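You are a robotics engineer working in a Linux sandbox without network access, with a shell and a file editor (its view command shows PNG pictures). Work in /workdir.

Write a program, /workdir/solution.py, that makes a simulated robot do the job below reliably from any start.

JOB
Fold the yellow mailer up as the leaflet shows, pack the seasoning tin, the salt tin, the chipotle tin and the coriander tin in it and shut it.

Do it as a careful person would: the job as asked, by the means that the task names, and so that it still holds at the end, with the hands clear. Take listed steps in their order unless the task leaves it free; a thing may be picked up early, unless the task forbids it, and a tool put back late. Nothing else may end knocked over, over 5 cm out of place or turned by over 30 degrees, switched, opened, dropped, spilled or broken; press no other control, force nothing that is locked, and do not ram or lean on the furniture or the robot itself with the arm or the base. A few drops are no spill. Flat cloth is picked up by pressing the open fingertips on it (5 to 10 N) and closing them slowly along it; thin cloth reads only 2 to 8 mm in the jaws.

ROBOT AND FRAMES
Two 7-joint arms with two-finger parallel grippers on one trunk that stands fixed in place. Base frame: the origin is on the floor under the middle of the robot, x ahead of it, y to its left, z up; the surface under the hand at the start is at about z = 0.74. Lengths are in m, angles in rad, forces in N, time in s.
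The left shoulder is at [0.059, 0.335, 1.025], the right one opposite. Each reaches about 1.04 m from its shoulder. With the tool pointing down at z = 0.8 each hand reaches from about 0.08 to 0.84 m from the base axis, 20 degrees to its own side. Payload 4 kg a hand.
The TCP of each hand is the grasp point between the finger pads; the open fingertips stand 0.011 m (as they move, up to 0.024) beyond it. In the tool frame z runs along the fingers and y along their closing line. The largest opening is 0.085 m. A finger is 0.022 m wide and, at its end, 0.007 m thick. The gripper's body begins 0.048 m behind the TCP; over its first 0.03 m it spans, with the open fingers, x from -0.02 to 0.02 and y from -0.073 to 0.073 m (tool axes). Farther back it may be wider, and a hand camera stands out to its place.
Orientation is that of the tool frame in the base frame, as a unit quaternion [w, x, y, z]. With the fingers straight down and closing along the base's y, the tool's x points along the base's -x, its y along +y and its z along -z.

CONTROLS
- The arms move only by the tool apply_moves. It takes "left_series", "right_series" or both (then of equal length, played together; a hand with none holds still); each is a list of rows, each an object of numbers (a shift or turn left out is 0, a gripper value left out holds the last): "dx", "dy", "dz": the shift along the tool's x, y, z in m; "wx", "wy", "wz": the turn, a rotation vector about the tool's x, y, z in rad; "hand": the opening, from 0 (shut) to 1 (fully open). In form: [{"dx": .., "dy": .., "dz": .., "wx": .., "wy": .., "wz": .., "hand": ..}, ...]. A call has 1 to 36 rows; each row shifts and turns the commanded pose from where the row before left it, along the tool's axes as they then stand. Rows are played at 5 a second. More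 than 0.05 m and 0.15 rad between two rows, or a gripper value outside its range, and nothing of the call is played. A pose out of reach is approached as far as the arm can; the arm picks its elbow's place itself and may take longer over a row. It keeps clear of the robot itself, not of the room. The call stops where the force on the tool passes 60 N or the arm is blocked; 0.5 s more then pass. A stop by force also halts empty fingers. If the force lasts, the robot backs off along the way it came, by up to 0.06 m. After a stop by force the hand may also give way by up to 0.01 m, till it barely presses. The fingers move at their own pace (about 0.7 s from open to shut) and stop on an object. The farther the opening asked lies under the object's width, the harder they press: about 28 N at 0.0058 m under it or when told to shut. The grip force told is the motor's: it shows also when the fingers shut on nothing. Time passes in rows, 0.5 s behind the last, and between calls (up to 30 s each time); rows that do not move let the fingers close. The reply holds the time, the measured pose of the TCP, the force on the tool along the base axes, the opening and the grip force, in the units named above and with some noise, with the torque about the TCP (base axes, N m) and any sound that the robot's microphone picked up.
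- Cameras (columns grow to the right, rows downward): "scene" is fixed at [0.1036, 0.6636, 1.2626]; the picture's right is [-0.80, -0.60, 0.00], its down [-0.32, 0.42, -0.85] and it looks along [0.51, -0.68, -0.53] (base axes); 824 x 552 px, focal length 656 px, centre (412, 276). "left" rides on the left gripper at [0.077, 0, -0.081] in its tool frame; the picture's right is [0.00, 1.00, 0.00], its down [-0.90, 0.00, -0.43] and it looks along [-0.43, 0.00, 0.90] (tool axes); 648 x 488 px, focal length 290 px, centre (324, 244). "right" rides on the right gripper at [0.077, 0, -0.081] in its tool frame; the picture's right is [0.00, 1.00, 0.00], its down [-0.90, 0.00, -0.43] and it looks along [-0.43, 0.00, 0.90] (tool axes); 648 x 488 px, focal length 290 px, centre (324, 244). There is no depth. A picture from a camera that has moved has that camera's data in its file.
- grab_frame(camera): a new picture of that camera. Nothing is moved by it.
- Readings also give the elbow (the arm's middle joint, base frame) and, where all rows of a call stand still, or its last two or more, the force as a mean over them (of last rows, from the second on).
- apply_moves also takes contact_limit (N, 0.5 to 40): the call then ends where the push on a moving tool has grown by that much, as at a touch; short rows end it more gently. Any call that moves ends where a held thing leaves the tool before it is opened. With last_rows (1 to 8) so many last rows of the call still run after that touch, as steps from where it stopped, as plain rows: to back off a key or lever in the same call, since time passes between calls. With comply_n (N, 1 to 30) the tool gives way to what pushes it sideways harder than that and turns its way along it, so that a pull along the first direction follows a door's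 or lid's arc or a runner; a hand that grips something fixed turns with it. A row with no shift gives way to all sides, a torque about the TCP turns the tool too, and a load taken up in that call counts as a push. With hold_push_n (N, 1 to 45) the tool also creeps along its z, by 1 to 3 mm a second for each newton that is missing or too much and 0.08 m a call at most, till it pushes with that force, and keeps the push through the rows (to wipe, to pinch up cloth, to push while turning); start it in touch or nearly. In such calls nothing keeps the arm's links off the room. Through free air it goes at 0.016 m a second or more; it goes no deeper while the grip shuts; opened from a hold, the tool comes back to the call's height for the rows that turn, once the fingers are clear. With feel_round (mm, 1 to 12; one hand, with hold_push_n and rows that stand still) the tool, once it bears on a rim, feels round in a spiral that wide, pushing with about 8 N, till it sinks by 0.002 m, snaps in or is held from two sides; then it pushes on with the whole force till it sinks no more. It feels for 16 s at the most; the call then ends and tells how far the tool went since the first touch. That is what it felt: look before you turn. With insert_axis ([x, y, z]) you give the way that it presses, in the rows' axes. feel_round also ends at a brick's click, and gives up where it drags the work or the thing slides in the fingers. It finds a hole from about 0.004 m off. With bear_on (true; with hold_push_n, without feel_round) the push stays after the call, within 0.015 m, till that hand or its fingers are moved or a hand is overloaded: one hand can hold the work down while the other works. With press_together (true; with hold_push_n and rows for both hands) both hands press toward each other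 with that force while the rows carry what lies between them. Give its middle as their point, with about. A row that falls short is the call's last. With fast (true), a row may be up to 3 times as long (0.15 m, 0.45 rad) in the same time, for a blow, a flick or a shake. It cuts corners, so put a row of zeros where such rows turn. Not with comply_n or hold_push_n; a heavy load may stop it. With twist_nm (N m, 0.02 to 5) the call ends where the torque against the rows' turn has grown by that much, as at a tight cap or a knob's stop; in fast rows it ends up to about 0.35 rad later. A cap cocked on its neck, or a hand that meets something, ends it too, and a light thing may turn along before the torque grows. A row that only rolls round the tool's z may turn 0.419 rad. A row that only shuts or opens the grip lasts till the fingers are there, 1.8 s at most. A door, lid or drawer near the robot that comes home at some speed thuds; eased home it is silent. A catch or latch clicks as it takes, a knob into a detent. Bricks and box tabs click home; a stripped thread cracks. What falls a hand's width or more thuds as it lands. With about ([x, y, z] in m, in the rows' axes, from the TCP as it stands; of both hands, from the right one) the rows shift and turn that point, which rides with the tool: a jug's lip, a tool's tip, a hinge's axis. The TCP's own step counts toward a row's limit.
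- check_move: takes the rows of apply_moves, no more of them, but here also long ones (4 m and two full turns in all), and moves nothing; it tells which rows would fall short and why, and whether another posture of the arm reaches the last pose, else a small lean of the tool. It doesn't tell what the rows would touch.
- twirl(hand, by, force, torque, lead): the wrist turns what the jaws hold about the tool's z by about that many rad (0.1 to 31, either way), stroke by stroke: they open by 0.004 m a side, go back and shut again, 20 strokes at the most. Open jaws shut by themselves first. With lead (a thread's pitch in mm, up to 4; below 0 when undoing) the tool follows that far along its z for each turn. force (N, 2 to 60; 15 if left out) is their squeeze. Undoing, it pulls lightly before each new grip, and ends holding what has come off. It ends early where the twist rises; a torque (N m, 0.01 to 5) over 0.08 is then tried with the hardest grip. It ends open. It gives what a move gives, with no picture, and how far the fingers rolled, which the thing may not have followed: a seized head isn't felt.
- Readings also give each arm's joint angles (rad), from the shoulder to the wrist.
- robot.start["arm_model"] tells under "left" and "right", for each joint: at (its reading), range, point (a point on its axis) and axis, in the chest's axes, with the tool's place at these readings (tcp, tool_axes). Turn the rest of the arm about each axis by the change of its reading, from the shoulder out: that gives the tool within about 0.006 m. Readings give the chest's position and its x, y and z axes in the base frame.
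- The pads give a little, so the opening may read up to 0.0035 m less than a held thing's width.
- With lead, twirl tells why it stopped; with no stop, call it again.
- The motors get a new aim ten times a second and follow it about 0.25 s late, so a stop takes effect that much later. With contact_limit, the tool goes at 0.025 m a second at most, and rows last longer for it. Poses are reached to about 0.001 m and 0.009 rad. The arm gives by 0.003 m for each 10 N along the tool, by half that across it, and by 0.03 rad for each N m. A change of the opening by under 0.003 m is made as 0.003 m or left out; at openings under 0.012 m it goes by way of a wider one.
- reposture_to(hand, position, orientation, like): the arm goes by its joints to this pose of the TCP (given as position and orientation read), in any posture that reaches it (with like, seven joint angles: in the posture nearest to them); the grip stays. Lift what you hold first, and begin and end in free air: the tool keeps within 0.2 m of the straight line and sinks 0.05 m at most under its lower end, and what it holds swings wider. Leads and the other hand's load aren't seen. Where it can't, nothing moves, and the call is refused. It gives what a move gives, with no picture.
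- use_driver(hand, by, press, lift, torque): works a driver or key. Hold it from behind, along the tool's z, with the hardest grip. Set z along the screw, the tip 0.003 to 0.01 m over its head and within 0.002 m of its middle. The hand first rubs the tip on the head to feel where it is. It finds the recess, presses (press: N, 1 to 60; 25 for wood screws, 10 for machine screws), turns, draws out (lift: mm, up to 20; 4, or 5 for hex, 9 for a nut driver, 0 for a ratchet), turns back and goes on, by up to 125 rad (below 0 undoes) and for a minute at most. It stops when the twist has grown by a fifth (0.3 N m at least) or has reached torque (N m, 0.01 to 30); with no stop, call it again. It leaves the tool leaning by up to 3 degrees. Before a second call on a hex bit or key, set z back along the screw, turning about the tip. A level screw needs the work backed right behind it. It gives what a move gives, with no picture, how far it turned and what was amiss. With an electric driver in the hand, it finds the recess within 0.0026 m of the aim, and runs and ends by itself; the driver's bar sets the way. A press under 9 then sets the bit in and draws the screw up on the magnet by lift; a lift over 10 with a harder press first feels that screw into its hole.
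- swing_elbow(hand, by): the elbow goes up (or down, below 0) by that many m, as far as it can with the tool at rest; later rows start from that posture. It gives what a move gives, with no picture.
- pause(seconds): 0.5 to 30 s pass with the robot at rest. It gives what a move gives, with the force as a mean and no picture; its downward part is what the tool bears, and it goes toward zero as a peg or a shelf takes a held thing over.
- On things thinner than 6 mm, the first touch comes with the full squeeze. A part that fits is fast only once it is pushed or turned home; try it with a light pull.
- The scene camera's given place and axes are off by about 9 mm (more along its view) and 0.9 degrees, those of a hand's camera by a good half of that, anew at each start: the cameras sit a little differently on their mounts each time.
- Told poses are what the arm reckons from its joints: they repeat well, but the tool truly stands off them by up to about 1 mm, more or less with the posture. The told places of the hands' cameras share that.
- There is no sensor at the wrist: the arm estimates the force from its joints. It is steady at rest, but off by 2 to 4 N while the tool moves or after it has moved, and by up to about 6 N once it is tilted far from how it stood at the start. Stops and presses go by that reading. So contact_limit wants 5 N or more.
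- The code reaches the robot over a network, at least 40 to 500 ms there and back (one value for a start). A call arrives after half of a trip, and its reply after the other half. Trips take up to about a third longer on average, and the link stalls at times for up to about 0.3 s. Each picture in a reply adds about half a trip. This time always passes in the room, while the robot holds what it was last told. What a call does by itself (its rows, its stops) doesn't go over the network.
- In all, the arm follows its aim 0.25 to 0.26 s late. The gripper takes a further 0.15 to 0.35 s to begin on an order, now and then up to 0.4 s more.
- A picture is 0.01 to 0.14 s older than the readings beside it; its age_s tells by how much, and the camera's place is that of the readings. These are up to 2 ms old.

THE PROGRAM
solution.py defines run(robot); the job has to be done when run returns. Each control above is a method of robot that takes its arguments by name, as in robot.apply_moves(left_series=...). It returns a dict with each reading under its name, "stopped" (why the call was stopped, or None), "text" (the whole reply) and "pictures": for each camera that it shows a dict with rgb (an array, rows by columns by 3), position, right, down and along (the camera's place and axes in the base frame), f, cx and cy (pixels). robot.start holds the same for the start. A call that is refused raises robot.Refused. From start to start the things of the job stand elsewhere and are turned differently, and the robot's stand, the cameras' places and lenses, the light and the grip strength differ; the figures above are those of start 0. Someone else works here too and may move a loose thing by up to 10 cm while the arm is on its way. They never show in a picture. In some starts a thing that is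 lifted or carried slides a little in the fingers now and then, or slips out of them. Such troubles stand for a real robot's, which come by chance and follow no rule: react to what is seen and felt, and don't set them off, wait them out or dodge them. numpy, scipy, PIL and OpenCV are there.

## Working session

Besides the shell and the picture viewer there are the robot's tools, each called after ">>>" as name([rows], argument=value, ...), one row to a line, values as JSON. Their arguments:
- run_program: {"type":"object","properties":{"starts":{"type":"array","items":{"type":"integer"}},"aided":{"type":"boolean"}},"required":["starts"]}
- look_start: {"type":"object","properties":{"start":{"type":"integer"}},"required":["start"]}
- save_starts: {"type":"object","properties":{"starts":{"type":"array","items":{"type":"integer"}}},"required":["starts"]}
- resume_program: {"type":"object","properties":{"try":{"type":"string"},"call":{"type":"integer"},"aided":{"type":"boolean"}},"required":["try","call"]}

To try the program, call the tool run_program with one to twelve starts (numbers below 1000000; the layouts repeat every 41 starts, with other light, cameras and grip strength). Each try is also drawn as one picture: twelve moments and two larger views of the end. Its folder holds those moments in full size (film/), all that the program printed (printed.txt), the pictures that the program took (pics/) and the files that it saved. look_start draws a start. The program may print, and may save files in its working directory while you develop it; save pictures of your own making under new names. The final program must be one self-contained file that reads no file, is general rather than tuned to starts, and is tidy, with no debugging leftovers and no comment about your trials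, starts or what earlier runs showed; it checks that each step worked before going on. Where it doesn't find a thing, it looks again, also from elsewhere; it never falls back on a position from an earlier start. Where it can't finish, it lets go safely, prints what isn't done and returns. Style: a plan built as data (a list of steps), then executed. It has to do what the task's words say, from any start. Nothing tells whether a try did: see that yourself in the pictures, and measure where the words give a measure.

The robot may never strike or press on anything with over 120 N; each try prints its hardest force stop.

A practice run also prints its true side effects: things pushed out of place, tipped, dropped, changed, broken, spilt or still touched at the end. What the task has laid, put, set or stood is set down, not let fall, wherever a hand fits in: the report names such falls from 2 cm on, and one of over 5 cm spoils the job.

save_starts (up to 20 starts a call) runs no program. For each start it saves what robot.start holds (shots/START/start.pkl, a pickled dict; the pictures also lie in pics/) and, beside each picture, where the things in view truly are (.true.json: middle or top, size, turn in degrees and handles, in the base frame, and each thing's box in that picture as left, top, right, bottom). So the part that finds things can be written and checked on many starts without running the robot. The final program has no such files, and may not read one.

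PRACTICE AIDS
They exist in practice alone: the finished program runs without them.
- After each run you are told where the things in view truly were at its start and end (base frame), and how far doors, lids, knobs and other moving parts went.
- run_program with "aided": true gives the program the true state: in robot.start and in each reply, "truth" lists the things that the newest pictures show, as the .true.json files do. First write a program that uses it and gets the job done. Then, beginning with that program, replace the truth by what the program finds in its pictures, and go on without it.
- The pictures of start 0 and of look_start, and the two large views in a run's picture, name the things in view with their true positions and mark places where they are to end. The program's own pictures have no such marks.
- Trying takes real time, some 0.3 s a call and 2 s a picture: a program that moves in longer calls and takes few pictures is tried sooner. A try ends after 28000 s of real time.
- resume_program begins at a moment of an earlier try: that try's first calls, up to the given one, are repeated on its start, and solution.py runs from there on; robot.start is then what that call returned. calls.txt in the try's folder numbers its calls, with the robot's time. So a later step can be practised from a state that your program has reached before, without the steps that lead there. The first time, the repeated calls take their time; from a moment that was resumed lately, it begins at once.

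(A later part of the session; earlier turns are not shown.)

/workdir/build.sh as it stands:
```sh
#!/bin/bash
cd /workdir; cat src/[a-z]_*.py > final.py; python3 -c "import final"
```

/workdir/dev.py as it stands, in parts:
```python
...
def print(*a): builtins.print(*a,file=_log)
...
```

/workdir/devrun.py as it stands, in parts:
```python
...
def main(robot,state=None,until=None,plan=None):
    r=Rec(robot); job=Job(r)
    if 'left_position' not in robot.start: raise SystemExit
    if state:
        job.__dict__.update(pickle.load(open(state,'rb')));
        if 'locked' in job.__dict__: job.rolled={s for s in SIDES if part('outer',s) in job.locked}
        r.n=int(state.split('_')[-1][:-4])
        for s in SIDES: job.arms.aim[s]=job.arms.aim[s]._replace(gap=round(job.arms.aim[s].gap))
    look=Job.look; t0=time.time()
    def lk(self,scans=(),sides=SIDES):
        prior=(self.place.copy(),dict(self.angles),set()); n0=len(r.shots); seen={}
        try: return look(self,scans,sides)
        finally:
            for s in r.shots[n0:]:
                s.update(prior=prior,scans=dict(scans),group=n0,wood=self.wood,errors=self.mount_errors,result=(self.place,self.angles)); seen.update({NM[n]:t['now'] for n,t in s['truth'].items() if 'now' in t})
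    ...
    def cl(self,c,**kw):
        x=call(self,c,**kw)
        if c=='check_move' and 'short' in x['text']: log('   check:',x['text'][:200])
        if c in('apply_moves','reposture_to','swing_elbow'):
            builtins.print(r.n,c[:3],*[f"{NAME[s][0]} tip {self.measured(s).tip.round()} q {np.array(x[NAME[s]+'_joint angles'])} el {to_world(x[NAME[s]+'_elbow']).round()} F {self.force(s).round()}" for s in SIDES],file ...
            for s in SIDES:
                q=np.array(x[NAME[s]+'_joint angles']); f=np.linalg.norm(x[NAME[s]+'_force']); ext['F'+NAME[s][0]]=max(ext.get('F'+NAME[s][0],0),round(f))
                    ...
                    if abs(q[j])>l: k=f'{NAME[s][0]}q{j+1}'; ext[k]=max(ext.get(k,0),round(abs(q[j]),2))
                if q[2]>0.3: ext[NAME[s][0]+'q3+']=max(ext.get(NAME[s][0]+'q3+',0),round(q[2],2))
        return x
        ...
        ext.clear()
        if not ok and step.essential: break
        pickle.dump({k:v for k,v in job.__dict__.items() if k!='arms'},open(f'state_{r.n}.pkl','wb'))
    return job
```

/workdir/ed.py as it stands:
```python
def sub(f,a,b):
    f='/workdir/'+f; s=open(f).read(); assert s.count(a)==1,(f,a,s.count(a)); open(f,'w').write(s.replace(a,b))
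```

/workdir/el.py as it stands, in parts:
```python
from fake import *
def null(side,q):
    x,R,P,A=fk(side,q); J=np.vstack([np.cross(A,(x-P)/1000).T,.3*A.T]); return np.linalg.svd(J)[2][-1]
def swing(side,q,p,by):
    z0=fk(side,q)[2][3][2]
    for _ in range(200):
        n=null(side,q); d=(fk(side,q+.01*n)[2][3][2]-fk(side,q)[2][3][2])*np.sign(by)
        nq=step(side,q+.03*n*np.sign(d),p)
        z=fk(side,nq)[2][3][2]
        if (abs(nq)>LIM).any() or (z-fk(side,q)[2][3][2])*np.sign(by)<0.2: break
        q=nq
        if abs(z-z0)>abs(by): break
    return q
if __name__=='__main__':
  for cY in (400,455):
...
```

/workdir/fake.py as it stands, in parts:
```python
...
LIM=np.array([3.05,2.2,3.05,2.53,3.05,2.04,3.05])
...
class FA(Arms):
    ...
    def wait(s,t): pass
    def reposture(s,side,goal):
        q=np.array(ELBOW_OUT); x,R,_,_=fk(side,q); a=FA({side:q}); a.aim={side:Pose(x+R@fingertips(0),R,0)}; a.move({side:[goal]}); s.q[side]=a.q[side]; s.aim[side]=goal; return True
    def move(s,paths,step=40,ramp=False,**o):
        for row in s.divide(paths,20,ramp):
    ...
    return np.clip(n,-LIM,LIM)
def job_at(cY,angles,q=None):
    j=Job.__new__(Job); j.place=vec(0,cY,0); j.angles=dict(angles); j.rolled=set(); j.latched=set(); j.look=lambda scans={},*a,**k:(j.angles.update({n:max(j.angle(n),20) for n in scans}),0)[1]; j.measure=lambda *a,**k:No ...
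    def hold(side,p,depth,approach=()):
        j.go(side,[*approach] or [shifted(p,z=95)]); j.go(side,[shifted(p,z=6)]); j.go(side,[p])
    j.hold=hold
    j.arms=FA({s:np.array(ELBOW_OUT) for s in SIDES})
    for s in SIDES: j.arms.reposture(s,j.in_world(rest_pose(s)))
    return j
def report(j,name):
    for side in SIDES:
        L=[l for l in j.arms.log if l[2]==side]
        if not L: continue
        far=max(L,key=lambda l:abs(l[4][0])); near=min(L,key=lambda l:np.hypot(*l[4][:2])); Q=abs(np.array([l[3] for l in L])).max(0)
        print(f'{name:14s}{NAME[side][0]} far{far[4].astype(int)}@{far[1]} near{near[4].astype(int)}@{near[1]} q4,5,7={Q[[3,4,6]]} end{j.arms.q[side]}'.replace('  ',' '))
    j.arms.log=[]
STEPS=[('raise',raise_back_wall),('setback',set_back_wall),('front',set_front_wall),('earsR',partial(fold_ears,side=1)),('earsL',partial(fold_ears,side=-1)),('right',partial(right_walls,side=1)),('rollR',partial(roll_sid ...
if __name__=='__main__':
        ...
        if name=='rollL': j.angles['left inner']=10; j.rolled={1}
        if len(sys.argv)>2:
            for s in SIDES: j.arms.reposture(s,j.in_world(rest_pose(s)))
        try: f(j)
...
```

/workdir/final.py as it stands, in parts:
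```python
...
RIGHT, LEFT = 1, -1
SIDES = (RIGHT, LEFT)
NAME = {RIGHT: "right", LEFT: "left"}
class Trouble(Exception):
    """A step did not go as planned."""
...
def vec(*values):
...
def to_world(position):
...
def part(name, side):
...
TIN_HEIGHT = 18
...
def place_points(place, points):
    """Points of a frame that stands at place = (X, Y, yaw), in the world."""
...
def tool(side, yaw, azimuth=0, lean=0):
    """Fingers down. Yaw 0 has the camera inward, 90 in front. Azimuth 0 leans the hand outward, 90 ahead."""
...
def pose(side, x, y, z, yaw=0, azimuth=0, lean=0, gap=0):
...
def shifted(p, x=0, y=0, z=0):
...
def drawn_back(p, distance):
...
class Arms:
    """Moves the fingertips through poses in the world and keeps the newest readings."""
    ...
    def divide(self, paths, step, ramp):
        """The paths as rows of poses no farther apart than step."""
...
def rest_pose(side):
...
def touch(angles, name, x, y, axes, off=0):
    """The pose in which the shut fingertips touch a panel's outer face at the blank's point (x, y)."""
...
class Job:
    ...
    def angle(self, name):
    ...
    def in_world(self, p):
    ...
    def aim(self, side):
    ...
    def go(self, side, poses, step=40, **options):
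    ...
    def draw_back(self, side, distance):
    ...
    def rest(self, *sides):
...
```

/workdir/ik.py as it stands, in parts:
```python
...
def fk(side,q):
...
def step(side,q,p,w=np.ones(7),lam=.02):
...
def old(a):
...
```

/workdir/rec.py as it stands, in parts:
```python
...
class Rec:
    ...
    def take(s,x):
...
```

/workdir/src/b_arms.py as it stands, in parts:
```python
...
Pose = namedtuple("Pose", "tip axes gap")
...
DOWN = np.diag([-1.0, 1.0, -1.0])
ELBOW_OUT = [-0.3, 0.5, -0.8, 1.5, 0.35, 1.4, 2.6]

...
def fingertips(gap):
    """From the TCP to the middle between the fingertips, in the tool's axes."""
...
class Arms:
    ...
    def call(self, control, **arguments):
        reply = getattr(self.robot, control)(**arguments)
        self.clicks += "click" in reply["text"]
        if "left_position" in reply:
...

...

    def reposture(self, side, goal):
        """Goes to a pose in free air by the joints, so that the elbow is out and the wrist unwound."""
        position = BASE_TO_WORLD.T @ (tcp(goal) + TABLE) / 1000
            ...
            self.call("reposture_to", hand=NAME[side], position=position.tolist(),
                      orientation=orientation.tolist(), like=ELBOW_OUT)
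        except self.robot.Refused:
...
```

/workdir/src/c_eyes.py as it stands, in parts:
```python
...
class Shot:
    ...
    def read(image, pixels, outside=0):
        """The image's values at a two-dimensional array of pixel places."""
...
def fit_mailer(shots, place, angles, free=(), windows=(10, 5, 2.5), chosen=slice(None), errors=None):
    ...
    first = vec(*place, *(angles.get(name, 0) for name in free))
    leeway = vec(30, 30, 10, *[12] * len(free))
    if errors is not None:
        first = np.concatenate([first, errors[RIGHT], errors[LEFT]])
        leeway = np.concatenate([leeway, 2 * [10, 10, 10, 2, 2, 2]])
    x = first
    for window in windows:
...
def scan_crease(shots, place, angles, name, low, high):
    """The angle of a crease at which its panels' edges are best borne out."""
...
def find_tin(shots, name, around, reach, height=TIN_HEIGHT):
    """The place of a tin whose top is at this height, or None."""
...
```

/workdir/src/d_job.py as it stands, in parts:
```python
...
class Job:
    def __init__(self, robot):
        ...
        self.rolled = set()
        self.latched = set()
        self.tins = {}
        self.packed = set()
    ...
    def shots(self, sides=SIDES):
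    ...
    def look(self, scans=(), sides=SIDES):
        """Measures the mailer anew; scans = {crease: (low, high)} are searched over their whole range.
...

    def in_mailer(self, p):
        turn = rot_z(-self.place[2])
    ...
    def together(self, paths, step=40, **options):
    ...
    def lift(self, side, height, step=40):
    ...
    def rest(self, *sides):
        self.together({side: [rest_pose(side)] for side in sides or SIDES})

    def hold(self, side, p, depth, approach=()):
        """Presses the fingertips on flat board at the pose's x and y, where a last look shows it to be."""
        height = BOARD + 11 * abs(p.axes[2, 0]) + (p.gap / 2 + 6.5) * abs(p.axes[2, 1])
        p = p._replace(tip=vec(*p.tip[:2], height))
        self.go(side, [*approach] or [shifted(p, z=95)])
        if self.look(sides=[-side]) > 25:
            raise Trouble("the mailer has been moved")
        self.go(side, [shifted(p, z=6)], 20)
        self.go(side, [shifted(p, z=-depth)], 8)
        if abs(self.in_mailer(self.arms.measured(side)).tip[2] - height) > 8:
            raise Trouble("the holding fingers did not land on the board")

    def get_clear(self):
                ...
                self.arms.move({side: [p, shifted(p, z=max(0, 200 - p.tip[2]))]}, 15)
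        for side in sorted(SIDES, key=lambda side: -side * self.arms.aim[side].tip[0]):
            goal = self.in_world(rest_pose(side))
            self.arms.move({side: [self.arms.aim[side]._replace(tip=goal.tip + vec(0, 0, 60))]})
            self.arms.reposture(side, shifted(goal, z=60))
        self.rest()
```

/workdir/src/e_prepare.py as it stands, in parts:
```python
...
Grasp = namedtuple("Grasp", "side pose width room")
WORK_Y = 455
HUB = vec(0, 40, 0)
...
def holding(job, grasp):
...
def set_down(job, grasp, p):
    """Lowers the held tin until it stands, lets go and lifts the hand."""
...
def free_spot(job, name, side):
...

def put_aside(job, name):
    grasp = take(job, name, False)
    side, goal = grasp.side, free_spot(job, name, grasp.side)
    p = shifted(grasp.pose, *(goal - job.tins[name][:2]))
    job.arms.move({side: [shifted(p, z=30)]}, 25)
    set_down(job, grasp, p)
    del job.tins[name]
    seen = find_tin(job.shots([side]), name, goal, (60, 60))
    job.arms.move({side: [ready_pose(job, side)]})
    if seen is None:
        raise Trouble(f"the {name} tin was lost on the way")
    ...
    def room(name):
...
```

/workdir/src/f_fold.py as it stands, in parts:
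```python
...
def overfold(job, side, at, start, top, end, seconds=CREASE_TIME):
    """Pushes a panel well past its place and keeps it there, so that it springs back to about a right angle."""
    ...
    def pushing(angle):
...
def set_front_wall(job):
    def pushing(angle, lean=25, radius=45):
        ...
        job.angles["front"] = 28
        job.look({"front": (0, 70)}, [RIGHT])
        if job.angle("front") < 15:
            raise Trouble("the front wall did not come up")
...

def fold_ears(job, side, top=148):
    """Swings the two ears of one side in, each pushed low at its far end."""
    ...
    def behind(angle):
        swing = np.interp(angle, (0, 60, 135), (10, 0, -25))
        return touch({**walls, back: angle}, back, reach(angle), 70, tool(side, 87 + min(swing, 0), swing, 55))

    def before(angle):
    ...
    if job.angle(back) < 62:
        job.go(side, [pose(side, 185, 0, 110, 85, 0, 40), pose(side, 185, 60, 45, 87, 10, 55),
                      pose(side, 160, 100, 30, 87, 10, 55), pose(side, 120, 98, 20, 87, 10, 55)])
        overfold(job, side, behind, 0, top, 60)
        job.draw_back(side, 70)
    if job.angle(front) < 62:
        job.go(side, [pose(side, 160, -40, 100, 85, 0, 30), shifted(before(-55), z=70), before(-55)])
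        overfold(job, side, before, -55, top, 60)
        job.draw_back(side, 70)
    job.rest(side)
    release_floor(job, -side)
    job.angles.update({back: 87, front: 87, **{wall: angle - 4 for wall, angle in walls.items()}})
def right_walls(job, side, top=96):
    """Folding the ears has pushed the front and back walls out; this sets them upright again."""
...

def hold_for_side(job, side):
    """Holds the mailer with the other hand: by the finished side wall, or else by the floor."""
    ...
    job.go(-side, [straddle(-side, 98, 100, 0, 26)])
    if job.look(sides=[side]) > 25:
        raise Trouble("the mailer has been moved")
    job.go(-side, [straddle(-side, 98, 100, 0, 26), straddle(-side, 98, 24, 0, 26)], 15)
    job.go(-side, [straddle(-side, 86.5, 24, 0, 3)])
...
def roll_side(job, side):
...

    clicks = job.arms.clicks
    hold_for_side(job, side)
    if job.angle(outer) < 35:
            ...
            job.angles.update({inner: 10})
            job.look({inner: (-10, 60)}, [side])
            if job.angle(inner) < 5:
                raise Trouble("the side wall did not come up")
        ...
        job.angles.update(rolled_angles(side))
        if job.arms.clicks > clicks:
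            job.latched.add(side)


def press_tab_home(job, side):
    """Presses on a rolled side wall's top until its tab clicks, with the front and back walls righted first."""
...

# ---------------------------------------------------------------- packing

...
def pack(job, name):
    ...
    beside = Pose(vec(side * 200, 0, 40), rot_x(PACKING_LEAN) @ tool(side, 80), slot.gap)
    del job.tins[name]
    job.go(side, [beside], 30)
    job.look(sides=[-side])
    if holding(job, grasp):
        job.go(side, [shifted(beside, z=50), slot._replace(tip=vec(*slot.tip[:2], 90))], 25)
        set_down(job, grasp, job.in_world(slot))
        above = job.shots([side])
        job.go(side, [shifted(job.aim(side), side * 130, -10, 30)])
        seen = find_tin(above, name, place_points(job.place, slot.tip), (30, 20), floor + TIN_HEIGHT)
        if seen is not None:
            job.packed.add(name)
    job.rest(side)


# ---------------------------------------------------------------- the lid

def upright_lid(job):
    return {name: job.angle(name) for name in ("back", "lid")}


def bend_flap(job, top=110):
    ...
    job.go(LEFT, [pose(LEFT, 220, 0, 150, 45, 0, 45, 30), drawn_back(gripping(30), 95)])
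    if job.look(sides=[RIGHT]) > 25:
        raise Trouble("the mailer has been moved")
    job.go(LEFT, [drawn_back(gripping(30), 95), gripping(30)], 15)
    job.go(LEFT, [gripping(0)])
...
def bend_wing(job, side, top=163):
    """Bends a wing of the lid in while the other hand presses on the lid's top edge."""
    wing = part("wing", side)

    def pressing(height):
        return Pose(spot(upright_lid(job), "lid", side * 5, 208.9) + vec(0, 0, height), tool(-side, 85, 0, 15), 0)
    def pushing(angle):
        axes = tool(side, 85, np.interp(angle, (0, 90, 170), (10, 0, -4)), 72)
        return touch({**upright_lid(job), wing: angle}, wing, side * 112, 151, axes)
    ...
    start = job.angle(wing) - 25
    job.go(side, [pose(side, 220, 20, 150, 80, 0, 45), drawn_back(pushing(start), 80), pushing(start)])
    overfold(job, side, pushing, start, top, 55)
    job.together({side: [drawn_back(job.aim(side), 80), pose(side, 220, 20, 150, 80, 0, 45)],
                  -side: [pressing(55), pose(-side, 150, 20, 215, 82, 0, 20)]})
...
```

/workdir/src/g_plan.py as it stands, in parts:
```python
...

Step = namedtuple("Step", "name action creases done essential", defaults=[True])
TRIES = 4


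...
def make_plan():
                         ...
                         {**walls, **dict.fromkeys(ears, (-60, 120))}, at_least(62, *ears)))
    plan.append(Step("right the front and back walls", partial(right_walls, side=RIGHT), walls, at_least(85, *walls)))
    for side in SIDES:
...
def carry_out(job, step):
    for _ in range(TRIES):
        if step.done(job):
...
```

```bash
cd /workdir && python3 - <<'E'
from ed import sub
f='src/f_fold.py'
sub(f,"""70, tool(side, 87 + min(swing, 0), swing, 55))""","""70, tool(side, min(swing, 0) - 93, swing, 55))""")
sub(f,"""        job.go(side, [pose(side, 185, 0, 110, 85, 0, 40), pose(side, 185, 60, 45, 87, 10, 55),
                      pose(side, 160, 100, 30, 87, 10, 55), pose(side, 120, 98, 20, 87, 10, 55)])
        overfold(job, side, behind, 0, top, 60)
        job.draw_back(side, 70)
    if job.angle(front) < 62:
        job.go(side, [pose(side, 160, -40, 100, 85, 0, 30), shifted(before(-55), z=70), before(-55)])
        overfold(job, side, before, -55, top, 60)
        job.draw_back(side, 70)
    job.rest(side)
""","""        job.go(side, [turned_round(side), pose(side, 185, 60, 45, -93, 10, 55),
                      pose(side, 160, 100, 30, -93, 10, 55), pose(side, 120, 98, 20, -93, 10, 55)])
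        overfold(job, side, behind, 0, top, 60)
        job.draw_back(side, 55)
        job.go(side, [turned_round(side), rest_pose(side)])
    if job.angle(front) < 62:
        job.settle(side)
        job.go(side, [pose(side, 160, -40, 100, 85, 0, 15), shifted(before(-55), z=70), before(-55)])
        overfold(job, side, before, -55, top, 60)
        job.draw_back(side, 70)
        job.rest(side)
""")
sub(f,"""def fold_ears(""",'''def turned_round(side):
    """Beside the mailer with the camera behind: so the hand can lean far out while the elbow stays in."""
    return pose(side, 210, 0, 140, -93, 0, 35)


def fold_ears(''')
sub(f,"axes = tool(side, 85, np.interp(angle, (0, 90, 170), (10, 0, -4)), 72)","axes = tool(side, -95, np.interp(angle, (0, 90, 170), (10, 0, -4)), 72)")
sub(f,"[pose(side, 220, 20, 150, 80, 0, 45), drawn_back(pushing(start), 80), pushing(start)]","[turned_round(side), drawn_back(pushing(start), 80), pushing(start)]")
sub(f,"[drawn_back(job.aim(side), 80), pose(side, 220, 20, 150, 80, 0, 45)]","[drawn_back(job.aim(side), 80), turned_round(side)]")
sub('fake.py',"""    j.hold=hold
""","""    j.hold=hold
    def settle(side):
        q=j.arms.q[side]; j.arms.q[side]=swing(side,q,j.arms.aim[side],EZ-fk(side,q)[2][3][2])
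    j.settle=settle
""")
sub('fake.py',"""def job_at(""",'''def null(side,q):
    x,R,P,A=fk(side,q); J=np.vstack([np.cross(A,(x-P)/1000).T,.3*A.T]); return np.linalg.svd(J)[2][-1]
def swing(side,q,p,by):
    z0=fk(side,q)[2][3][2]
    for _ in range(200):
        n=null(side,q); d=(fk(side,q+.01*n)[2][3][2]-fk(side,q)[2][3][2])*np.sign(by)
        nq=step(side,q+.03*n*np.sign(d),p)
        z=fk(side,nq)[2][3][2]
        if (abs(nq)>LIM).any() or (z-fk(side,q)[2][3][2])*np.sign(by)<0.02 or abs(z-z0)>abs(by): break
        q=nq
    return q
EZ=float(sys.argv[2]) if len(sys.argv)>2 else 600
def job_at(''')
sub('fake.py',"""        if len(sys.argv)>2:
            for s in SIDES: j.arms.reposture(s,j.in_world(rest_pose(s)))""","""        for s in SIDES: j.settle(s)""")
sub('fake.py',"partial(right_walls,side=1)","partial(right_walls,side=-1)")
sub('fake.py',"""q4,5,7={Q[[3,4,6]]} end{j.arms.q[side]}'""","""q4,5,7={Q[[3,4,6]]} q6min={min(l[3][5] for l in L):.1f} end q3,5={j.arms.q[side][[2,4]]}'""")
sub('fake.py',"""        print(f'{name:14s}""","""        if far[4][0]>590 or far[4][0]<-680 or Q[4]>1.5 or Q[3]>2.4 or np.hypot(*near[4][:2])<230: print(f'{name:14s}""")
E
./build.sh; for a in "400 600" "455 600" "400 560" "455 560"; do echo $a; python3 fake.py $a; done
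```

```text
400 600
[-0.7  0.3 -1.   2.  -0.1  0.9  2.7]
front     r far[590 368 403]@1149 near[ 91 154 618]@1145 q4,5,7=[2.3 1.1 3. ] q6min=-0.3 end q3,5=[-2.2 1.1]
earsR     r far[633 346 340]@1186 near[283 158 691]@1194 q4,5,7=[2.5 2.7 2.1] q6min=-1.0 end q3,5=[0.4 2.7]
earsL     r far[ 83 177 605]@1160 near[ -8 96 531]@1159 q4,5,7=[2.2 2.2 0.8] q6min=-1.5 end q3,5=[1.7 2.2]
earsL     l far[-633 345 341]@1186 near[-284 156 691]@1194 q4,5,7=[2.5 2.7 2.1] q6min=-1.0 end q3,5=[0.4 2.7]
right     r far[ 81 178 602]@1160 near[-14 96 524]@1159 q4,5,7=[2.2 2.2 0.8] q6min=-1.5 end q3,5=[1.7 2.2]
right     l far[-239 428 466]@1205 near[ -9  4 551]@1210 q4,5,7=[2.3 2.3 1.2] q6min=-1.9 end q3,5=[1.6 2.3]
rollR     r far[174 370 522]@1262 near[ 5 86 551]@1279 q4,5,7=[2.4 2.3 1.6] q6min=-1.5 end q3,5=[1.6 2.3]
rollR     l far[-82 178 603]@1160 near[ 12 96 525]@1159 q4,5,7=[2.2 2.2 0.8] q6min=-1.5 end q3,5=[1.7 2.2]
rollL     r far[ 79 179 600]@1160 near[-28 80 504]@1159 q4,5,7=[2.2 2.2 0.8] q6min=-1.5 end q3,5=[1.7 2.2]
rollL     l far[-175 369 523]@1262 near[ -6 86 552]@1279 q4,5,7=[2.4 2.3 1.6] q6min=-1.5 end q3,5=[1.6 2.3]
flap     r far[ 87 175 608]@1366 near[-45 65 475]@1362 q4,5,7=[2.1 2.3 0.7] q6min=-2.0 end q3,5=[1.7 2.2]
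flap     l far[-285 436 467]@1365 near[-94 201 603]@1355 q4,5,7=[2.1 2.4 0.7] q6min=-2.0 end q3,5=[1.4 2.4]
wingR     r far[298 435 472]@1389 near[ 75 188 594]@1387 q4,5,7=[2.2 2.6 2.1] q6min=-2.0 end q3,5=[0.9 2.6]
wingR     l far[-78 180 599]@1391 near[-12 156 543]@1389 q4,5,7=[2.1 2.2 0.7] q6min=-1.6 end q3,5=[1.7 2.2]
wingL     r far[ 78 180 599]@1391 near[ 12 156 543]@1389 q4,5,7=[2.1 2.2 0.7] q6min=-1.6 end q3,5=[1.7 2.2]
wingL     l far[-297 435 471]@1389 near[-74 189 593]@1387 q4,5,7=[2.2 2.6 2.1] q6min=-2.0 end q3,5=[0.9 2.6]
shut     r far[-89 70 312]@1419 near[-61 87 436]@1424 q4,5,7=[2.1 2.2 1.5] q6min=-2.0 end q3,5=[1.7 2.2]
shut     l far[-240 429 463]@1411 near[-91 172 612]@1424 q4,5,7=[2.2 2.2 1.2] q6min=-1.9 end q3,5=[1.7 2.2]
455 600
[-0.6  0.4 -0.9  1.9  0.   0.9  2.6]
front     r far[595 355 423]@1149 near[116 228 605]@1145 q4,5,7=[2.2 1.1 2.6] q6min=-0.2 end q3,5=[-2.  1.1]
earsR     r far[620 359 340]@1186 near[246 306 615]@1192 q4,5,7=[2.3 1.7 2.2] q6min=-0.5 end q3,5=[-1.4 0.6]
earsL     l far[-619 359 342]@1186 near[-244 308 613]@1192 q4,5,7=[2.3 1.7 2.2] q6min=-0.5 end q3,5=[-1.4 0.6]
rollR     r far[644 259 480]@1262 near[341 335 602]@1279 q4,5,7=[2.1 1. 2.4] q6min=0.2 end q3,5=[-1.3 0.4]
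flap     l far[-681 286 329]@1365 near[-535 245 601]@1366 q4,5,7=[1.9 0.5 2.2] q6min=0.6 end q3,5=[-1.4 0.5]
wingR     r far[619 320 444]@1389 near[475 243 633]@1389 q4,5,7=[1.9 0.7 2.2] q6min=0.4 end q3,5=[-1.4 0.5]
400 560
[-0.7  0.3 -1.   2.  -0.1  0.9  2.7]
front     r far[589 367 409]@1149 near[ 89 149 617]@1145 q4,5,7=[2.3 1.1 3. ] q6min=-0.3 end q3,5=[-2.2 1.1]
front     l far[-661 270 436]@1137 near[-583 248 562]@1149 q4,5,7=[2.3 1.8 2. ] q6min=0.4 end q3,5=[-1.7 0.7]
earsR     r far[635 300 446]@1187 near[281 317 614]@1191 q4,5,7=[2.5 1.9 2. ] q6min=-0.7 end q3,5=[-1.6 0.6]
earsL     l far[-633 300 449]@1187 near[-279 319 611]@1191 q4,5,7=[2.5 1.9 2. ] q6min=-0.7 end q3,5=[-1.6 0.6]
right     l far[-688 280 289]@1205 near[-271 340 592]@1208 q4,5,7=[2.2 1.4 2.5] q6min=0.7 end q3,5=[-1.7 0.7]
rollR     r far[686 246 408]@1262 near[373 367 569]@1279 q4,5,7=[2.3 1.7 2.1] q6min=0.3 end q3,5=[-1.7 0.7]
rollL     l far[-686 246 408]@1262 near[-373 367 569]@1279 q4,5,7=[2.3 1.7 2.1] q6min=0.3 end q3,5=[-1.7 0.7]
flap     l far[-711 231 330]@1355 near[-586 252 557]@1366 q4,5,7=[2.1 0.7 1.8] q6min=0.5 end q3,5=[-1.7 0.7]
wingR     r far[672 271 408]@1389 near[518 205 631]@1389 q4,5,7=[2.1 0.7 1.9] q6min=0.2 end q3,5=[-1.7 0.7]
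shut     l far[-686 281 314]@1411 near[-583 249 562]@1424 q4,5,7=[2.1 0.9 2.5] q6min=0.9 end q3,5=[-1.7 0.7]
455 560
[-0.6  0.4 -0.9  1.9  0.   0.9  2.6]
front     r far[592 365 406]@1149 near[123 219 614]@1145 q4,5,7=[2.2 1.1 2.7] q6min=-0.2 end q3,5=[-2.  1.1]
earsR     r far[610 359 377]@1186 near[315 315 618]@1191 q4,5,7=[2.3 1.7 2.1] q6min=-0.5 end q3,5=[-1.5 0.6]
earsL     l far[-610 363 363]@1186 near[-314 318 616]@1191 q4,5,7=[2.3 1.7 2.1] q6min=-0.5 end q3,5=[-1.5 0.6]
rollR     r far[669 271 415]@1262 near[369 370 566]@1279 q4,5,7=[2.1 1.3 2.2] q6min=0.4 end q3,5=[-1.5 0.7]
flap     l far[-690 268 347]@1355 near[-565 270 562]@1366 q4,5,7=[1.9 0.7 2. ] q6min=0.6 end q3,5=[-1.6 0.7]
wingR     r far[644 308 413]@1389 near[505 242 620]@1389 q4,5,7=[1.9 0.7 2. ] q6min=0.4 end q3,5=[-1.6 0.7]
```

```bash
cd /workdir && grep -h -i "click" runs/060_start8/log.txt runs/058_start0/log.txt | head -3; cat rec.py; python3 - <<'E'
from ed import sub
f='src/b_arms.py'
sub(f,"ELBOW_OUT = [-0.3, 0.5, -0.8, 1.5, 0.35, 1.4, 2.6]","ELBOW_HIGH = [-0.6, 0.4, -0.9, 1.9, 0.0, 0.9, 2.6]\nELBOW_WIDE = [-0.8, 0.9, -1.6, 1.9, 0.8, 1.2, 1.9]")
sub(f,'self.clicks += "click" in reply["text"]','self.clicks += reply["text"].count("click")')
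sub(f,'''    def reposture(self, side, goal):
        """Goes to a pose in free air by the joints, so that the elbow is out and the wrist unwound."""''','''    def joints(self, side):
        return vec(*self.reply[f"{NAME[side]}_joint angles"])

    def reposture(self, side, goal, like=ELBOW_HIGH):
        """Goes to a pose in free air by the joints, into the posture nearest to the given one."""''')
sub(f,"like=ELBOW_OUT)","like=like)")
f='src/c_eyes.py'
sub(f,"""    leeway = vec(30, 30, 10, *[12] * len(free))
    if errors is not None:
        first = np.concatenate([first, errors[RIGHT], errors[LEFT]])
        leeway = np.concatenate([leeway, 2 * [10, 10, 10, 2, 2, 2]])
""","""    leeway = vec(3, 3, 1, *[12] * len(free))
    if errors is not None:
        first = np.concatenate([first, errors[RIGHT], errors[LEFT]])
        leeway = np.concatenate([10 * leeway, 2 * [10, 10, 10, 2, 2, 2]])
""")
f='src/d_job.py'
sub(f,"        self.latched = set()\n","        self.presses = 0\n")
sub(f,"""    def in_mailer(self, p):""",'''    def measure(self, side, crease, low, high):
        """Measures one crease from close by, while the mailer is held in its place."""
        self.angles[crease] = scan_crease(self.shots([side]), self.place, self.angles, crease, low, high)
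        return self.angles[crease]

    def check_unmoved(self, side):
        if self.look(sides=[side]) > 25:
            raise Trouble("the mailer has been moved")

    def in_mailer(self, p):''')
sub(f,"""        if self.look(sides=[-side]) > 25:
            raise Trouble("the mailer has been moved")
""","""        self.check_unmoved(-side)
""")
sub(f,"""        self.together({side: [rest_pose(side)] for side in sides or SIDES})
""",'''        self.together({side: [rest_pose(side)] for side in sides or SIDES})
        for side in sides or SIDES:
            self.settle(side, ELBOW_HIGH)

    def settle(self, side, like):
        """Gives a resting arm a known posture, so that its elbow stays off the trunk and the room."""
        change = abs(self.arms.joints(side) - like).max()
        if change > 0.4:
            p = shifted(rest_pose(side), side * 80, 0, 110) if change > 1.3 else rest_pose(side)
            self.go(side, [p])
            self.arms.reposture(side, self.in_world(p), like)
            self.go(side, [rest_pose(side)])
''')
sub(f,"""        for side in sorted(SIDES, key=lambda side: -side * self.arms.aim[side].tip[0]):
            goal = self.in_world(rest_pose(side))
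            self.arms.move({side: [self.arms.aim[side]._replace(tip=goal.tip + vec(0, 0, 60))]})
            self.arms.reposture(side, shifted(goal, z=60))
        self.rest()""","""        for side in sorted(SIDES, key=lambda side: -side * self.arms.aim[side].tip[0]):
            goal = pose(side, 280, 420, 300, 80)
            self.arms.move({side: [self.arms.aim[side]._replace(tip=goal.tip)]})
            self.arms.reposture(side, goal)
        self.arms.move({side: [pose(side, 220, 420, 240, 78, 0, 18)] for side in SIDES})""")
f='src/f_fold.py'
sub(f,"job.settle(side)\n","job.settle(side, ELBOW_WIDE)\n")
sub(f,"""        job.look({"front": (0, 70)}, [RIGHT])
        if job.angle("front") < 15:""","""        if job.measure(RIGHT, "front", 0, 70) < 15:""")
sub(f,"""            job.look({inner: (-10, 60)}, [side])
            if job.angle(inner) < 5:""","""            if job.measure(side, inner, -10, 60) < 5:""")
sub(f,"""    if job.look(sides=[side]) > 25:
        raise Trouble("the mailer has been moved")
    job.go(-side, [straddle""","""    job.check_unmoved(side)
    job.go(-side, [straddle""")
sub(f,"""    if job.look(sides=[RIGHT]) > 25:
        raise Trouble("the mailer has been moved")
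""","""    job.check_unmoved(RIGHT)
""")
sub(f,"""    if job.look(sides=[side]) > 25:
        raise Trouble("the mailer has been moved")
""","""    job.check_unmoved(side)
""")
sub(f,"    clicks = job.arms.clicks\n    hold_for_side","    hold_for_side")
s=open(f).read(); a=s.index("        if job.arms.clicks > clicks:\n            job.latched.add(side)\n\n\ndef press_tab_home"); b=s.index("# ---------------------------------------------------------------- packing")
s=s[:a]+'''

def press_tabs_home(job):
    """Presses on the tops of the rolled side walls; if that was in vain, rights the other walls first."""
    if job.presses:
        right_walls(job, LEFT)
    job.presses += 1
    for side in SIDES:
        on_top = pose(side, 84, -4, 61, 85, 0, 6)
        job.go(side, [shifted(on_top, z=60)])
        job.check_unmoved(-side)
        job.go(side, [shifted(on_top, z=8)], 20)
        job.go(side, [shifted(on_top, z=-13)], 4)
        job.arms.wait(3)
        job.lift(side, 70, 20)
        job.rest(side)


'''+s[b:]
open(f,'w').write(s)
sub(f,"""    del job.tins[name]
    job.go(side, [beside], 30)
    job.look(sides=[-side])
    if holding(job, grasp):
        job.go(side, [shifted(beside, z=50), slot._replace(tip=vec(*slot.tip[:2], 90))], 25)
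        set_down(job, grasp, job.in_world(slot))
        above = job.shots([side])
        job.go(side, [shifted(job.aim(side), side * 130, -10, 30)])
        seen = find_tin(above, name, place_points(job.place, slot.tip), (30, 20), floor + TIN_HEIGHT)
        if seen is not None:
            job.packed.add(name)
    job.rest(side)
""","""    try:
        job.go(side, [beside], 30)
        job.look(sides=[-side])
        if holding(job, grasp):
            job.go(side, [shifted(beside, z=50), slot._replace(tip=vec(*slot.tip[:2], 90))], 25)
            set_down(job, grasp, job.in_world(slot))
    except Trouble:
        if holding(job, grasp):
            job.lift(side, 90, 20)
            stand_aside(job, name, grasp)
        raise
    del job.tins[name]
    above = job.shots([side])
    job.go(side, [job.aim(side)._replace(tip=vec(side * 160, -10, 140))])
    if find_tin(above, name, place_points(job.place, slot.tip), (30, 20), floor + TIN_HEIGHT) is not None:
        job.packed.add(name)
    job.rest(side)
""")
f='src/e_prepare.py'
sub(f,"""def put_aside(job, name):
    grasp = take(job, name, False)
    side, goal = grasp.side, free_spot(job, name, grasp.side)
    p = shifted(grasp.pose, *(goal - job.tins[name][:2]))
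    job.arms.move({side: [shifted(p, z=30)]}, 25)
""",'''def put_aside(job, name):
    stand_aside(job, name, take(job, name, False))


def stand_aside(job, name, grasp):
    """Carries the held tin to a free spot and sets it down there."""
    side, goal = grasp.side, free_spot(job, name, grasp.side)
    p = shifted(grasp.pose, *(goal - job.tins[name][:2]))
    job.arms.move({side: [shifted(p, z=job.arms.aim[side].tip[2] - p.tip[2])]}, 25)
''')
f='src/g_plan.py'
sub(f,"""    for side in SIDES:
        plan.append(Step(f"press the {NAME[side]} tab home", partial(press_tab_home, side=side), walls,
                         lambda job, side=side: side in job.latched, essential=False))
""","""    plan.append(Step("press the tabs home", press_tabs_home, walls,
                     lambda job: job.presses and job.arms.clicks >= 2, tries=2, essential=False))
""")
sub(f,"partial(right_walls, side=RIGHT)","partial(right_walls, side=LEFT)")
sub(f,'''"name action creases done essential", defaults=[True])
TRIES = 4
''','''"name action creases done tries essential", defaults=[4, True])
''')
sub(f,"range(TRIES)","range(step.tries)")
s=open('fake.py').read().replace('ELBOW_OUT','ELBOW_HIGH')
a=s.index("    def reposture"); b=s.index("    def move")
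s=s[:a]+'''    def joints(s,side): return s.q[side]
    def reposture(s,side,goal,like=ELBOW_HIGH):
        q=np.array(like); x,R,_,_=fk(side,q); a=FA({side:q}); a.aim={side:Pose(x+R@fingertips(0),R,0)}; a.move({side:[goal]}); s.q[side]=a.q[side]; s.aim[side]=goal; return True
'''+s[b:]
s=s.replace("    j.settle=settle\n","").replace("        for s in SIDES: j.settle(s)\n","").replace("j.measure=lambda *a,**k:None","j.measure=lambda *a,**k:30")
open('fake.py','w').write(s)
s=open('devrun.py').read()
s=s.replace("        if 'locked' in job.__dict__: job.rolled={s for s in SIDES if part('outer',s) in job.locked}\n","        job.arms.clicks=job.__dict__.pop('clicks',0)\n").replace("{k:v for k,v in job.__dict__.items() if k!='arms'}","{'clicks':job.arms.clicks,**{k:v for k,v in job.__dict__.items() if k!='arms'}}")
s=s.replace("                if q[2]>0.3:","                el=to_world(x[NAME[s]+'_elbow'])\n                if el[0]>610: ext['elX']=max(ext.get('elX',0),round(el[0]))\n                if np.hypot(*el[:2])<190: ext['mast']=min(ext.get('mast',999),round(np.hypot(*el[:2])))\n                if q[2]>0.3:")
open('devrun.py','w').write(s)
E
./build.sh; for a in 400 455; do python3 fake.py $a; done
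```

```text
   *** #313 heard: click
   *** #230 heard: click
   *** #299 heard: click
"""dev: records every picture with the truth, logs calls"""
import pickle, builtins, numpy as np
_log=open('log.txt' if '/workdir'!=__import__('os').getcwd() else '/tmp/log.txt','w',buffering=1)
def log(*a): builtins.print(*a,file=_log)
NM={'front wall':'front','back wall':'back','tuck flap':'flap','lid':'lid'}
for a in ('left','right'):
    for c,d in (('front ear','front ear'),('back ear','back ear'),('outer wall','outer'),('wall top','top'),('inner wall','inner'),('lid wing','wing')): NM[f'{a} {c}']=f'{a} {d}'
class Rec:
    def __init__(s,r): s.r=r; s.start=r.start; s.Refused=r.Refused; s.n=0; s.T={}; s.label=''; s.shots=[]; s.take(r.start)
    def take(s,x):
        s.fresh={t['name'].replace('yellow mailer ','').replace('yellow ',''):t for t in x.get('truth',[]) or []}
        s.T.update(s.fresh)
    def __getattr__(s,n):
        f=getattr(s.r,n)
        def g(**kw):
            try: x=f(**kw)
            except s.Refused as e: log('   REFUSED',n,str(e)[:200]); raise
            s.n+=1
            for l in x['text'].split('\n'):
                if any(k in l for k in('heard','stopped in','out of reach','leant')): log(f'   *** #{s.n}',l[:170])
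            if n=='grab_frame':
                s.take(x); p=dict(x['pictures'][kw['camera']]); p.pop('rgb')
                s.shots.append(dict(n=s.n,cam=kw['camera'],pic=p,truth=s.fresh,label=s.label,reply={k:v for k,v in x.items() if k not in('pictures','truth')}))
                pickle.dump(s.shots,open('shots.pkl','wb'))
            return x
        return g
[-0.7  0.3 -1.   2.  -0.1  0.9  2.7]
front     r far[598 358 411]@1175 near[ 99 167 619]@1171 q4,5,7=[2.3 1. 2.8] q6min=-0.3 end q3,5=[-1. -0.1]
earsR     r far[698 263 266]@1213 near[279 314 616]@1217 q4,5,7=[2.5 2.5 3. ] q6min=-2.0 end q3,5=[-1. -0.1]
earsL     l far[-653 328 274]@1212 near[-280 322 609]@1217 q4,5,7=[2.5 1.9 2.7] q6min=-0.9 end q3,5=[-1. -0.1]
[-0.6  0.4 -0.9  1.9  0.   0.9  2.7]
front     r far[595 323 477]@760 near[ 99 202 606]@1171 q4,5,7=[2.2 0.9 2.7] q6min=-0.2 end q3,5=[-0.9 0. ]
earsR     r far[579 366 429]@1212 near[416 210 668]@1210 q4,5,7=[2.3 2.4 2.7] q6min=0.2 end q3,5=[-0.9 0. ]
earsL     l far[-636 348 291]@1212 near[-337 330 606]@1217 q4,5,7=[2.3 1.7 2.7] q6min=-0.7 end q3,5=[-0.9 0. ]
```

```bash
cd /workdir && cat > el4.py <<'E'
from fake import *
def ears(j,side,yaw,lean=55,top=148,back_off=55,sw=-25,like=ELBOW_HIGH):
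    walls={'front':88,'back':87}; back=part('back ear',side)
    reach = lambda angle: side * np.interp(angle, (60, 140), (121, 124))
    def behind(angle):
        swing = np.interp(angle, (0, 60, 135), (10, 0, sw))
        return touch({**walls, back: angle}, back, reach(angle), 70, tool(side, yaw + min(swing, 0), swing, lean))
    j.go(side, [pose(side, 210, 0, 140, yaw, 0, 35), pose(side, 185, 60, 45, yaw, 10, lean),pose(side, 160, 100, 30, yaw, 10, lean), pose(side, 120, 98, 20, yaw, 10, lean)])
    overfold(j, side, behind, 0, top, 60); j.draw_back(side,back_off)
    j.go(side,[pose(side, 210, 0, 140, yaw, 0, 35),rest_pose(side)])
for yaw in (-93,87):
  for cY in (440,455,470,490):
    o=f'{yaw} {cY}'
    for X in (-25,0,25):
        j=job_at(cY,{}); j.place[0]=X; j.rest(1); j.arms.log=[]; ears(j,1,yaw); L=j.arms.log
        Q=np.array([l[3] for l in L]); o+=f' | X{max(l[4][0] for l in L):.0f} q5 {abs(Q[:,4]).max():.1f} q6 {Q[:,5].min():.1f} dq {abs(np.diff(Q,axis=0)).max():.2f} end{Q[-1,4]:.1f}'
    print(o)
E
python3 el4.py
```

```text
-93 440 | X556 q5 2.5 q6 0.2 dq 0.54 end0.1 | X591 q5 2.4 q6 0.1 dq 0.48 end0.1 | X589 q5 2.4 q6 0.2 dq 0.53 end0.1
-93 455 | X668 q5 2.5 q6 -1.7 dq 0.45 end-1.7 | X580 q5 2.4 q6 0.2 dq 0.52 end0.1 | X692 q5 2.3 q6 -2.0 dq 0.45 end-2.3
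-93 470 | X569 q5 2.4 q6 0.1 dq 0.48 end0.1 | X561 q5 2.4 q6 0.2 dq 0.52 end0.1 | X607 q5 2.3 q6 0.1 dq 0.45 end0.1
-93 490 | X535 q5 2.4 q6 0.2 dq 0.52 end0.1 | X583 q5 2.3 q6 0.1 dq 0.44 end0.1 | X572 q5 2.2 q6 0.2 dq 0.51 end0.1
87 440 | X642 q5 0.3 q6 -0.6 dq 0.14 end0.2 | X661 q5 0.4 q6 -0.5 dq 0.18 end0.2 | X677 q5 0.4 q6 -0.5 dq 0.18 end0.3
87 455 | X640 q5 0.3 q6 -0.5 dq 0.14 end0.2 | X656 q5 0.4 q6 -0.5 dq 0.18 end0.2 | X672 q5 0.4 q6 -0.4 dq 0.18 end0.3
87 470 | X634 q5 0.3 q6 -0.5 dq 0.14 end0.2 | X652 q5 0.4 q6 -0.4 dq 0.14 end0.2 | X669 q5 0.4 q6 -0.4 dq 0.18 end0.3
87 490 | X630 q5 0.3 q6 -0.4 dq 0.13 end0.2 | X647 q5 0.4 q6 -0.3 dq 0.14 end0.3 | X662 q5 0.4 q6 -0.3 dq 0.17 end0.3
```

```bash
cd /workdir && cat > el4.py <<'E'
from fake import *
def ears(j,side,yaw,lean=55,top=148,back_off=30,sw=-25,chk=False):
    walls={'front':88,'back':87}; back=part('back ear',side)
    reach = lambda angle: side * np.interp(angle, (60, 140), (121, 124))
    def behind(angle):
        swing = np.interp(angle, (0, 60, 135), (10, 0, sw))
        return touch({**walls, back: angle}, back, reach(angle), 70, tool(side, yaw + min(swing, 0)+ (87-yaw)*np.interp(angle,(90,135),(0,1)), swing, lean))
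    path=[pose(side, 175, 70, 110, yaw, 10, 35), pose(side, 155, 100, 35, yaw, 15, lean), pose(side, 120, 98, 20, yaw, 10, lean)]
    j.go(side, path)
    overfold(j, side, behind, 0, top, 60)
    out=[pose(side,140,25,30,yaw,0,lean-5),pose(side,175,0,110,yaw,0,25),rest_pose(side)]
    j.go(side,out)
    if chk:
        M.chk([(old({**walls,back:a}),{side:behind(a)}) for a in range(0,149,10)],'  clear',lim=10,ok=('tip/bear','fing/bear','reach'))
        for nm,P,A in (('in',[rest_pose(side)]+path,-20),('out',[behind(60)]+out,85)):
            a=Arms.__new__(Arms); a.aim={side:P[0]}
            M.chk([(old({**walls,back:A}),{side:r[side]}) for r in a.divide({side:P[1:]},12,False)],'  '+nm,lim=10,ok=('reach',))
for yaw,lean in ((87,55),(80,55),(80,50),(87,48),(75,52)):
  for cY in (470,):
    o=f'{yaw} {lean} {cY}'
    for X in (-25,0,25):
        j=job_at(cY,{}); j.place[0]=X; j.rest(1); j.arms.log=[]; ears(j,1,yaw,lean,chk=X==0); L=j.arms.log
        Q=np.array([l[3] for l in L]); m=max(L,key=lambda l:l[4][0]); o+=f' | X{m[4][0]:.0f}@{m[1]} q5 {abs(Q[:,4]).max():.1f} dq {abs(np.diff(Q,axis=0)).max():.2f} end{Q[-1,4]:.1f}'
    print(o)
E
python3 el4.py
```

```text
  clear 
  in 
  out 
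87 55 470 | X603@10 q5 0.3 dq 0.14 end0.1 | X624@10 q5 0.3 dq 0.14 end0.2 | X643@10 q5 0.4 dq 0.14 end0.2
  clear 
  in 
  out 
80 55 470 | X596@10 q5 0.1 dq 0.13 end0.1 | X615@10 q5 0.2 dq 0.13 end0.1 | X633@10 q5 0.2 dq 0.13 end0.1
  clear 
  in 
  out 
80 50 470 | X566@10 q5 0.1 dq 0.12 end0.0 | X585@10 q5 0.1 dq 0.12 end0.0 | X604@10 q5 0.1 dq 0.12 end0.1
  clear 
  in 
  out 
87 48 470 | X561@10 q5 0.2 dq 0.12 end0.0 | X582@10 q5 0.2 dq 0.12 end0.1 | X603@10 q5 0.3 dq 0.12 end0.1
  clear R.tip/outerR=10@3
  in 
  out 
75 52 470 | X575@10 q5 0.1 dq 0.13 end0.0 | X592@10 q5 0.1 dq 0.13 end0.0 | X610@10 q5 0.1 dq 0.13 end0.0
```

```bash
cd /workdir && python3 - <<'E'
from ed import sub
f='src/f_fold.py'
sub(f,"tool(side, min(swing, 0) - 93, swing, 55)","tool(side, 83 + 0.85 * min(swing, 0), swing, 51)")
sub(f,"""        job.go(side, [turned_round(side), pose(side, 185, 60, 45, -93, 10, 55),
                      pose(side, 160, 100, 30, -93, 10, 55), pose(side, 120, 98, 20, -93, 10, 55)])
        overfold(job, side, behind, 0, top, 60)
        job.draw_back(side, 55)
        job.go(side, [turned_round(side), rest_pose(side)])
""","""        job.go(side, [pose(side, 175, 70, 110, 83, 10, 35), pose(side, 155, 100, 35, 83, 15, 51),
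                      pose(side, 120, 98, 20, 83, 10, 51)])
        overfold(job, side, behind, 0, top, 60)
        job.go(side, [pose(side, 140, 25, 30, 83, 0, 46), pose(side, 175, 0, 110, 83, 0, 25), rest_pose(side)])
""")
sub(f,'''def turned_round(side):
    """Beside the mailer with the camera behind: so the hand can lean far out while the elbow stays in."""
    return pose(side, 210, 0, 140, -93, 0, 35)


''','')
sub(f,"[turned_round(side), drawn_back(pushing(start), 80), pushing(start)]","[beside, drawn_back(pushing(start), 80), pushing(start)]")
sub(f,"[drawn_back(job.aim(side), 80), turned_round(side)]","[drawn_back(job.aim(side), 80), beside]")
sub(f,"""    wing = part("wing", side)

    def pressing""","""    wing, beside = part("wing", side), pose(side, 220, 20, 150, -95, 0, 40)

    def pressing""")
sub('src/e_prepare.py',"WORK_Y = 455","WORK_Y = 465")
E
./build.sh; for a in 450 465 480; do python3 fake.py $a; done
cat > solution.py <<'E'
import sys; sys.path.insert(0,'/workdir')
from devrun import main
def run(robot): main(robot)
E
cp solution.py stub_full.py
```

```text
[-0.6  0.4 -0.9  1.9  0.   0.9  2.7]
front     r far[597 326 470]@1175 near[100 201 607]@1171 q4,5,7=[2.2 1. 2.7] q6min=-0.2 end q3,5=[-0.9 0. ]
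earsR     r far[600 357 410]@1207 near[337 326 610]@1211 q4,5,7=[2.3 1.7 3. ] q6min=-0.4 end q3,5=[-0.9 0. ]
earsL     l far[-615 352 385]@1207 near[-335 327 609]@1211 q4,5,7=[2.3 1.7 2.9] q6min=-0.4 end q3,5=[-0.9 0. ]
[-0.6  0.5 -0.9  1.8  0.1  0.9  2.6]
front     r far[590 317 492]@1175 near[ 96 203 603]@1171 q4,5,7=[2.2 0.9 2.6] q6min=-0.2 end q3,5=[-0.9 0.1]
earsR     r far[596 361 408]@1207 near[344 334 603]@1211 q4,5,7=[2.3 1.7 3. ] q6min=-0.4 end q3,5=[-0.9 0.1]
earsL     l far[-614 355 378]@1207 near[-342 335 602]@1211 q4,5,7=[2.3 1.7 2.9] q6min=-0.4 end q3,5=[-0.9 0.1]
[-0.5  0.5 -0.9  1.8  0.1  0.9  2.6]
front     r far[579 310 512]@1175 near[ 91 205 599]@1171 q4,5,7=[2.2 0.8 2.6] q6min=-0.2 end q3,5=[-0.9 0.1]
earsR     r far[592 366 405]@1207 near[436 219 659]@762 q4,5,7=[2.2 1.6 3. ] q6min=-0.3 end q3,5=[-0.9 0.1]
earsL     l far[-613 359 369]@1207 near[-436 219 659]@762 q4,5,7=[2.2 1.6 2.8] q6min=-0.4 end q3,5=[-0.9 0.1]
```

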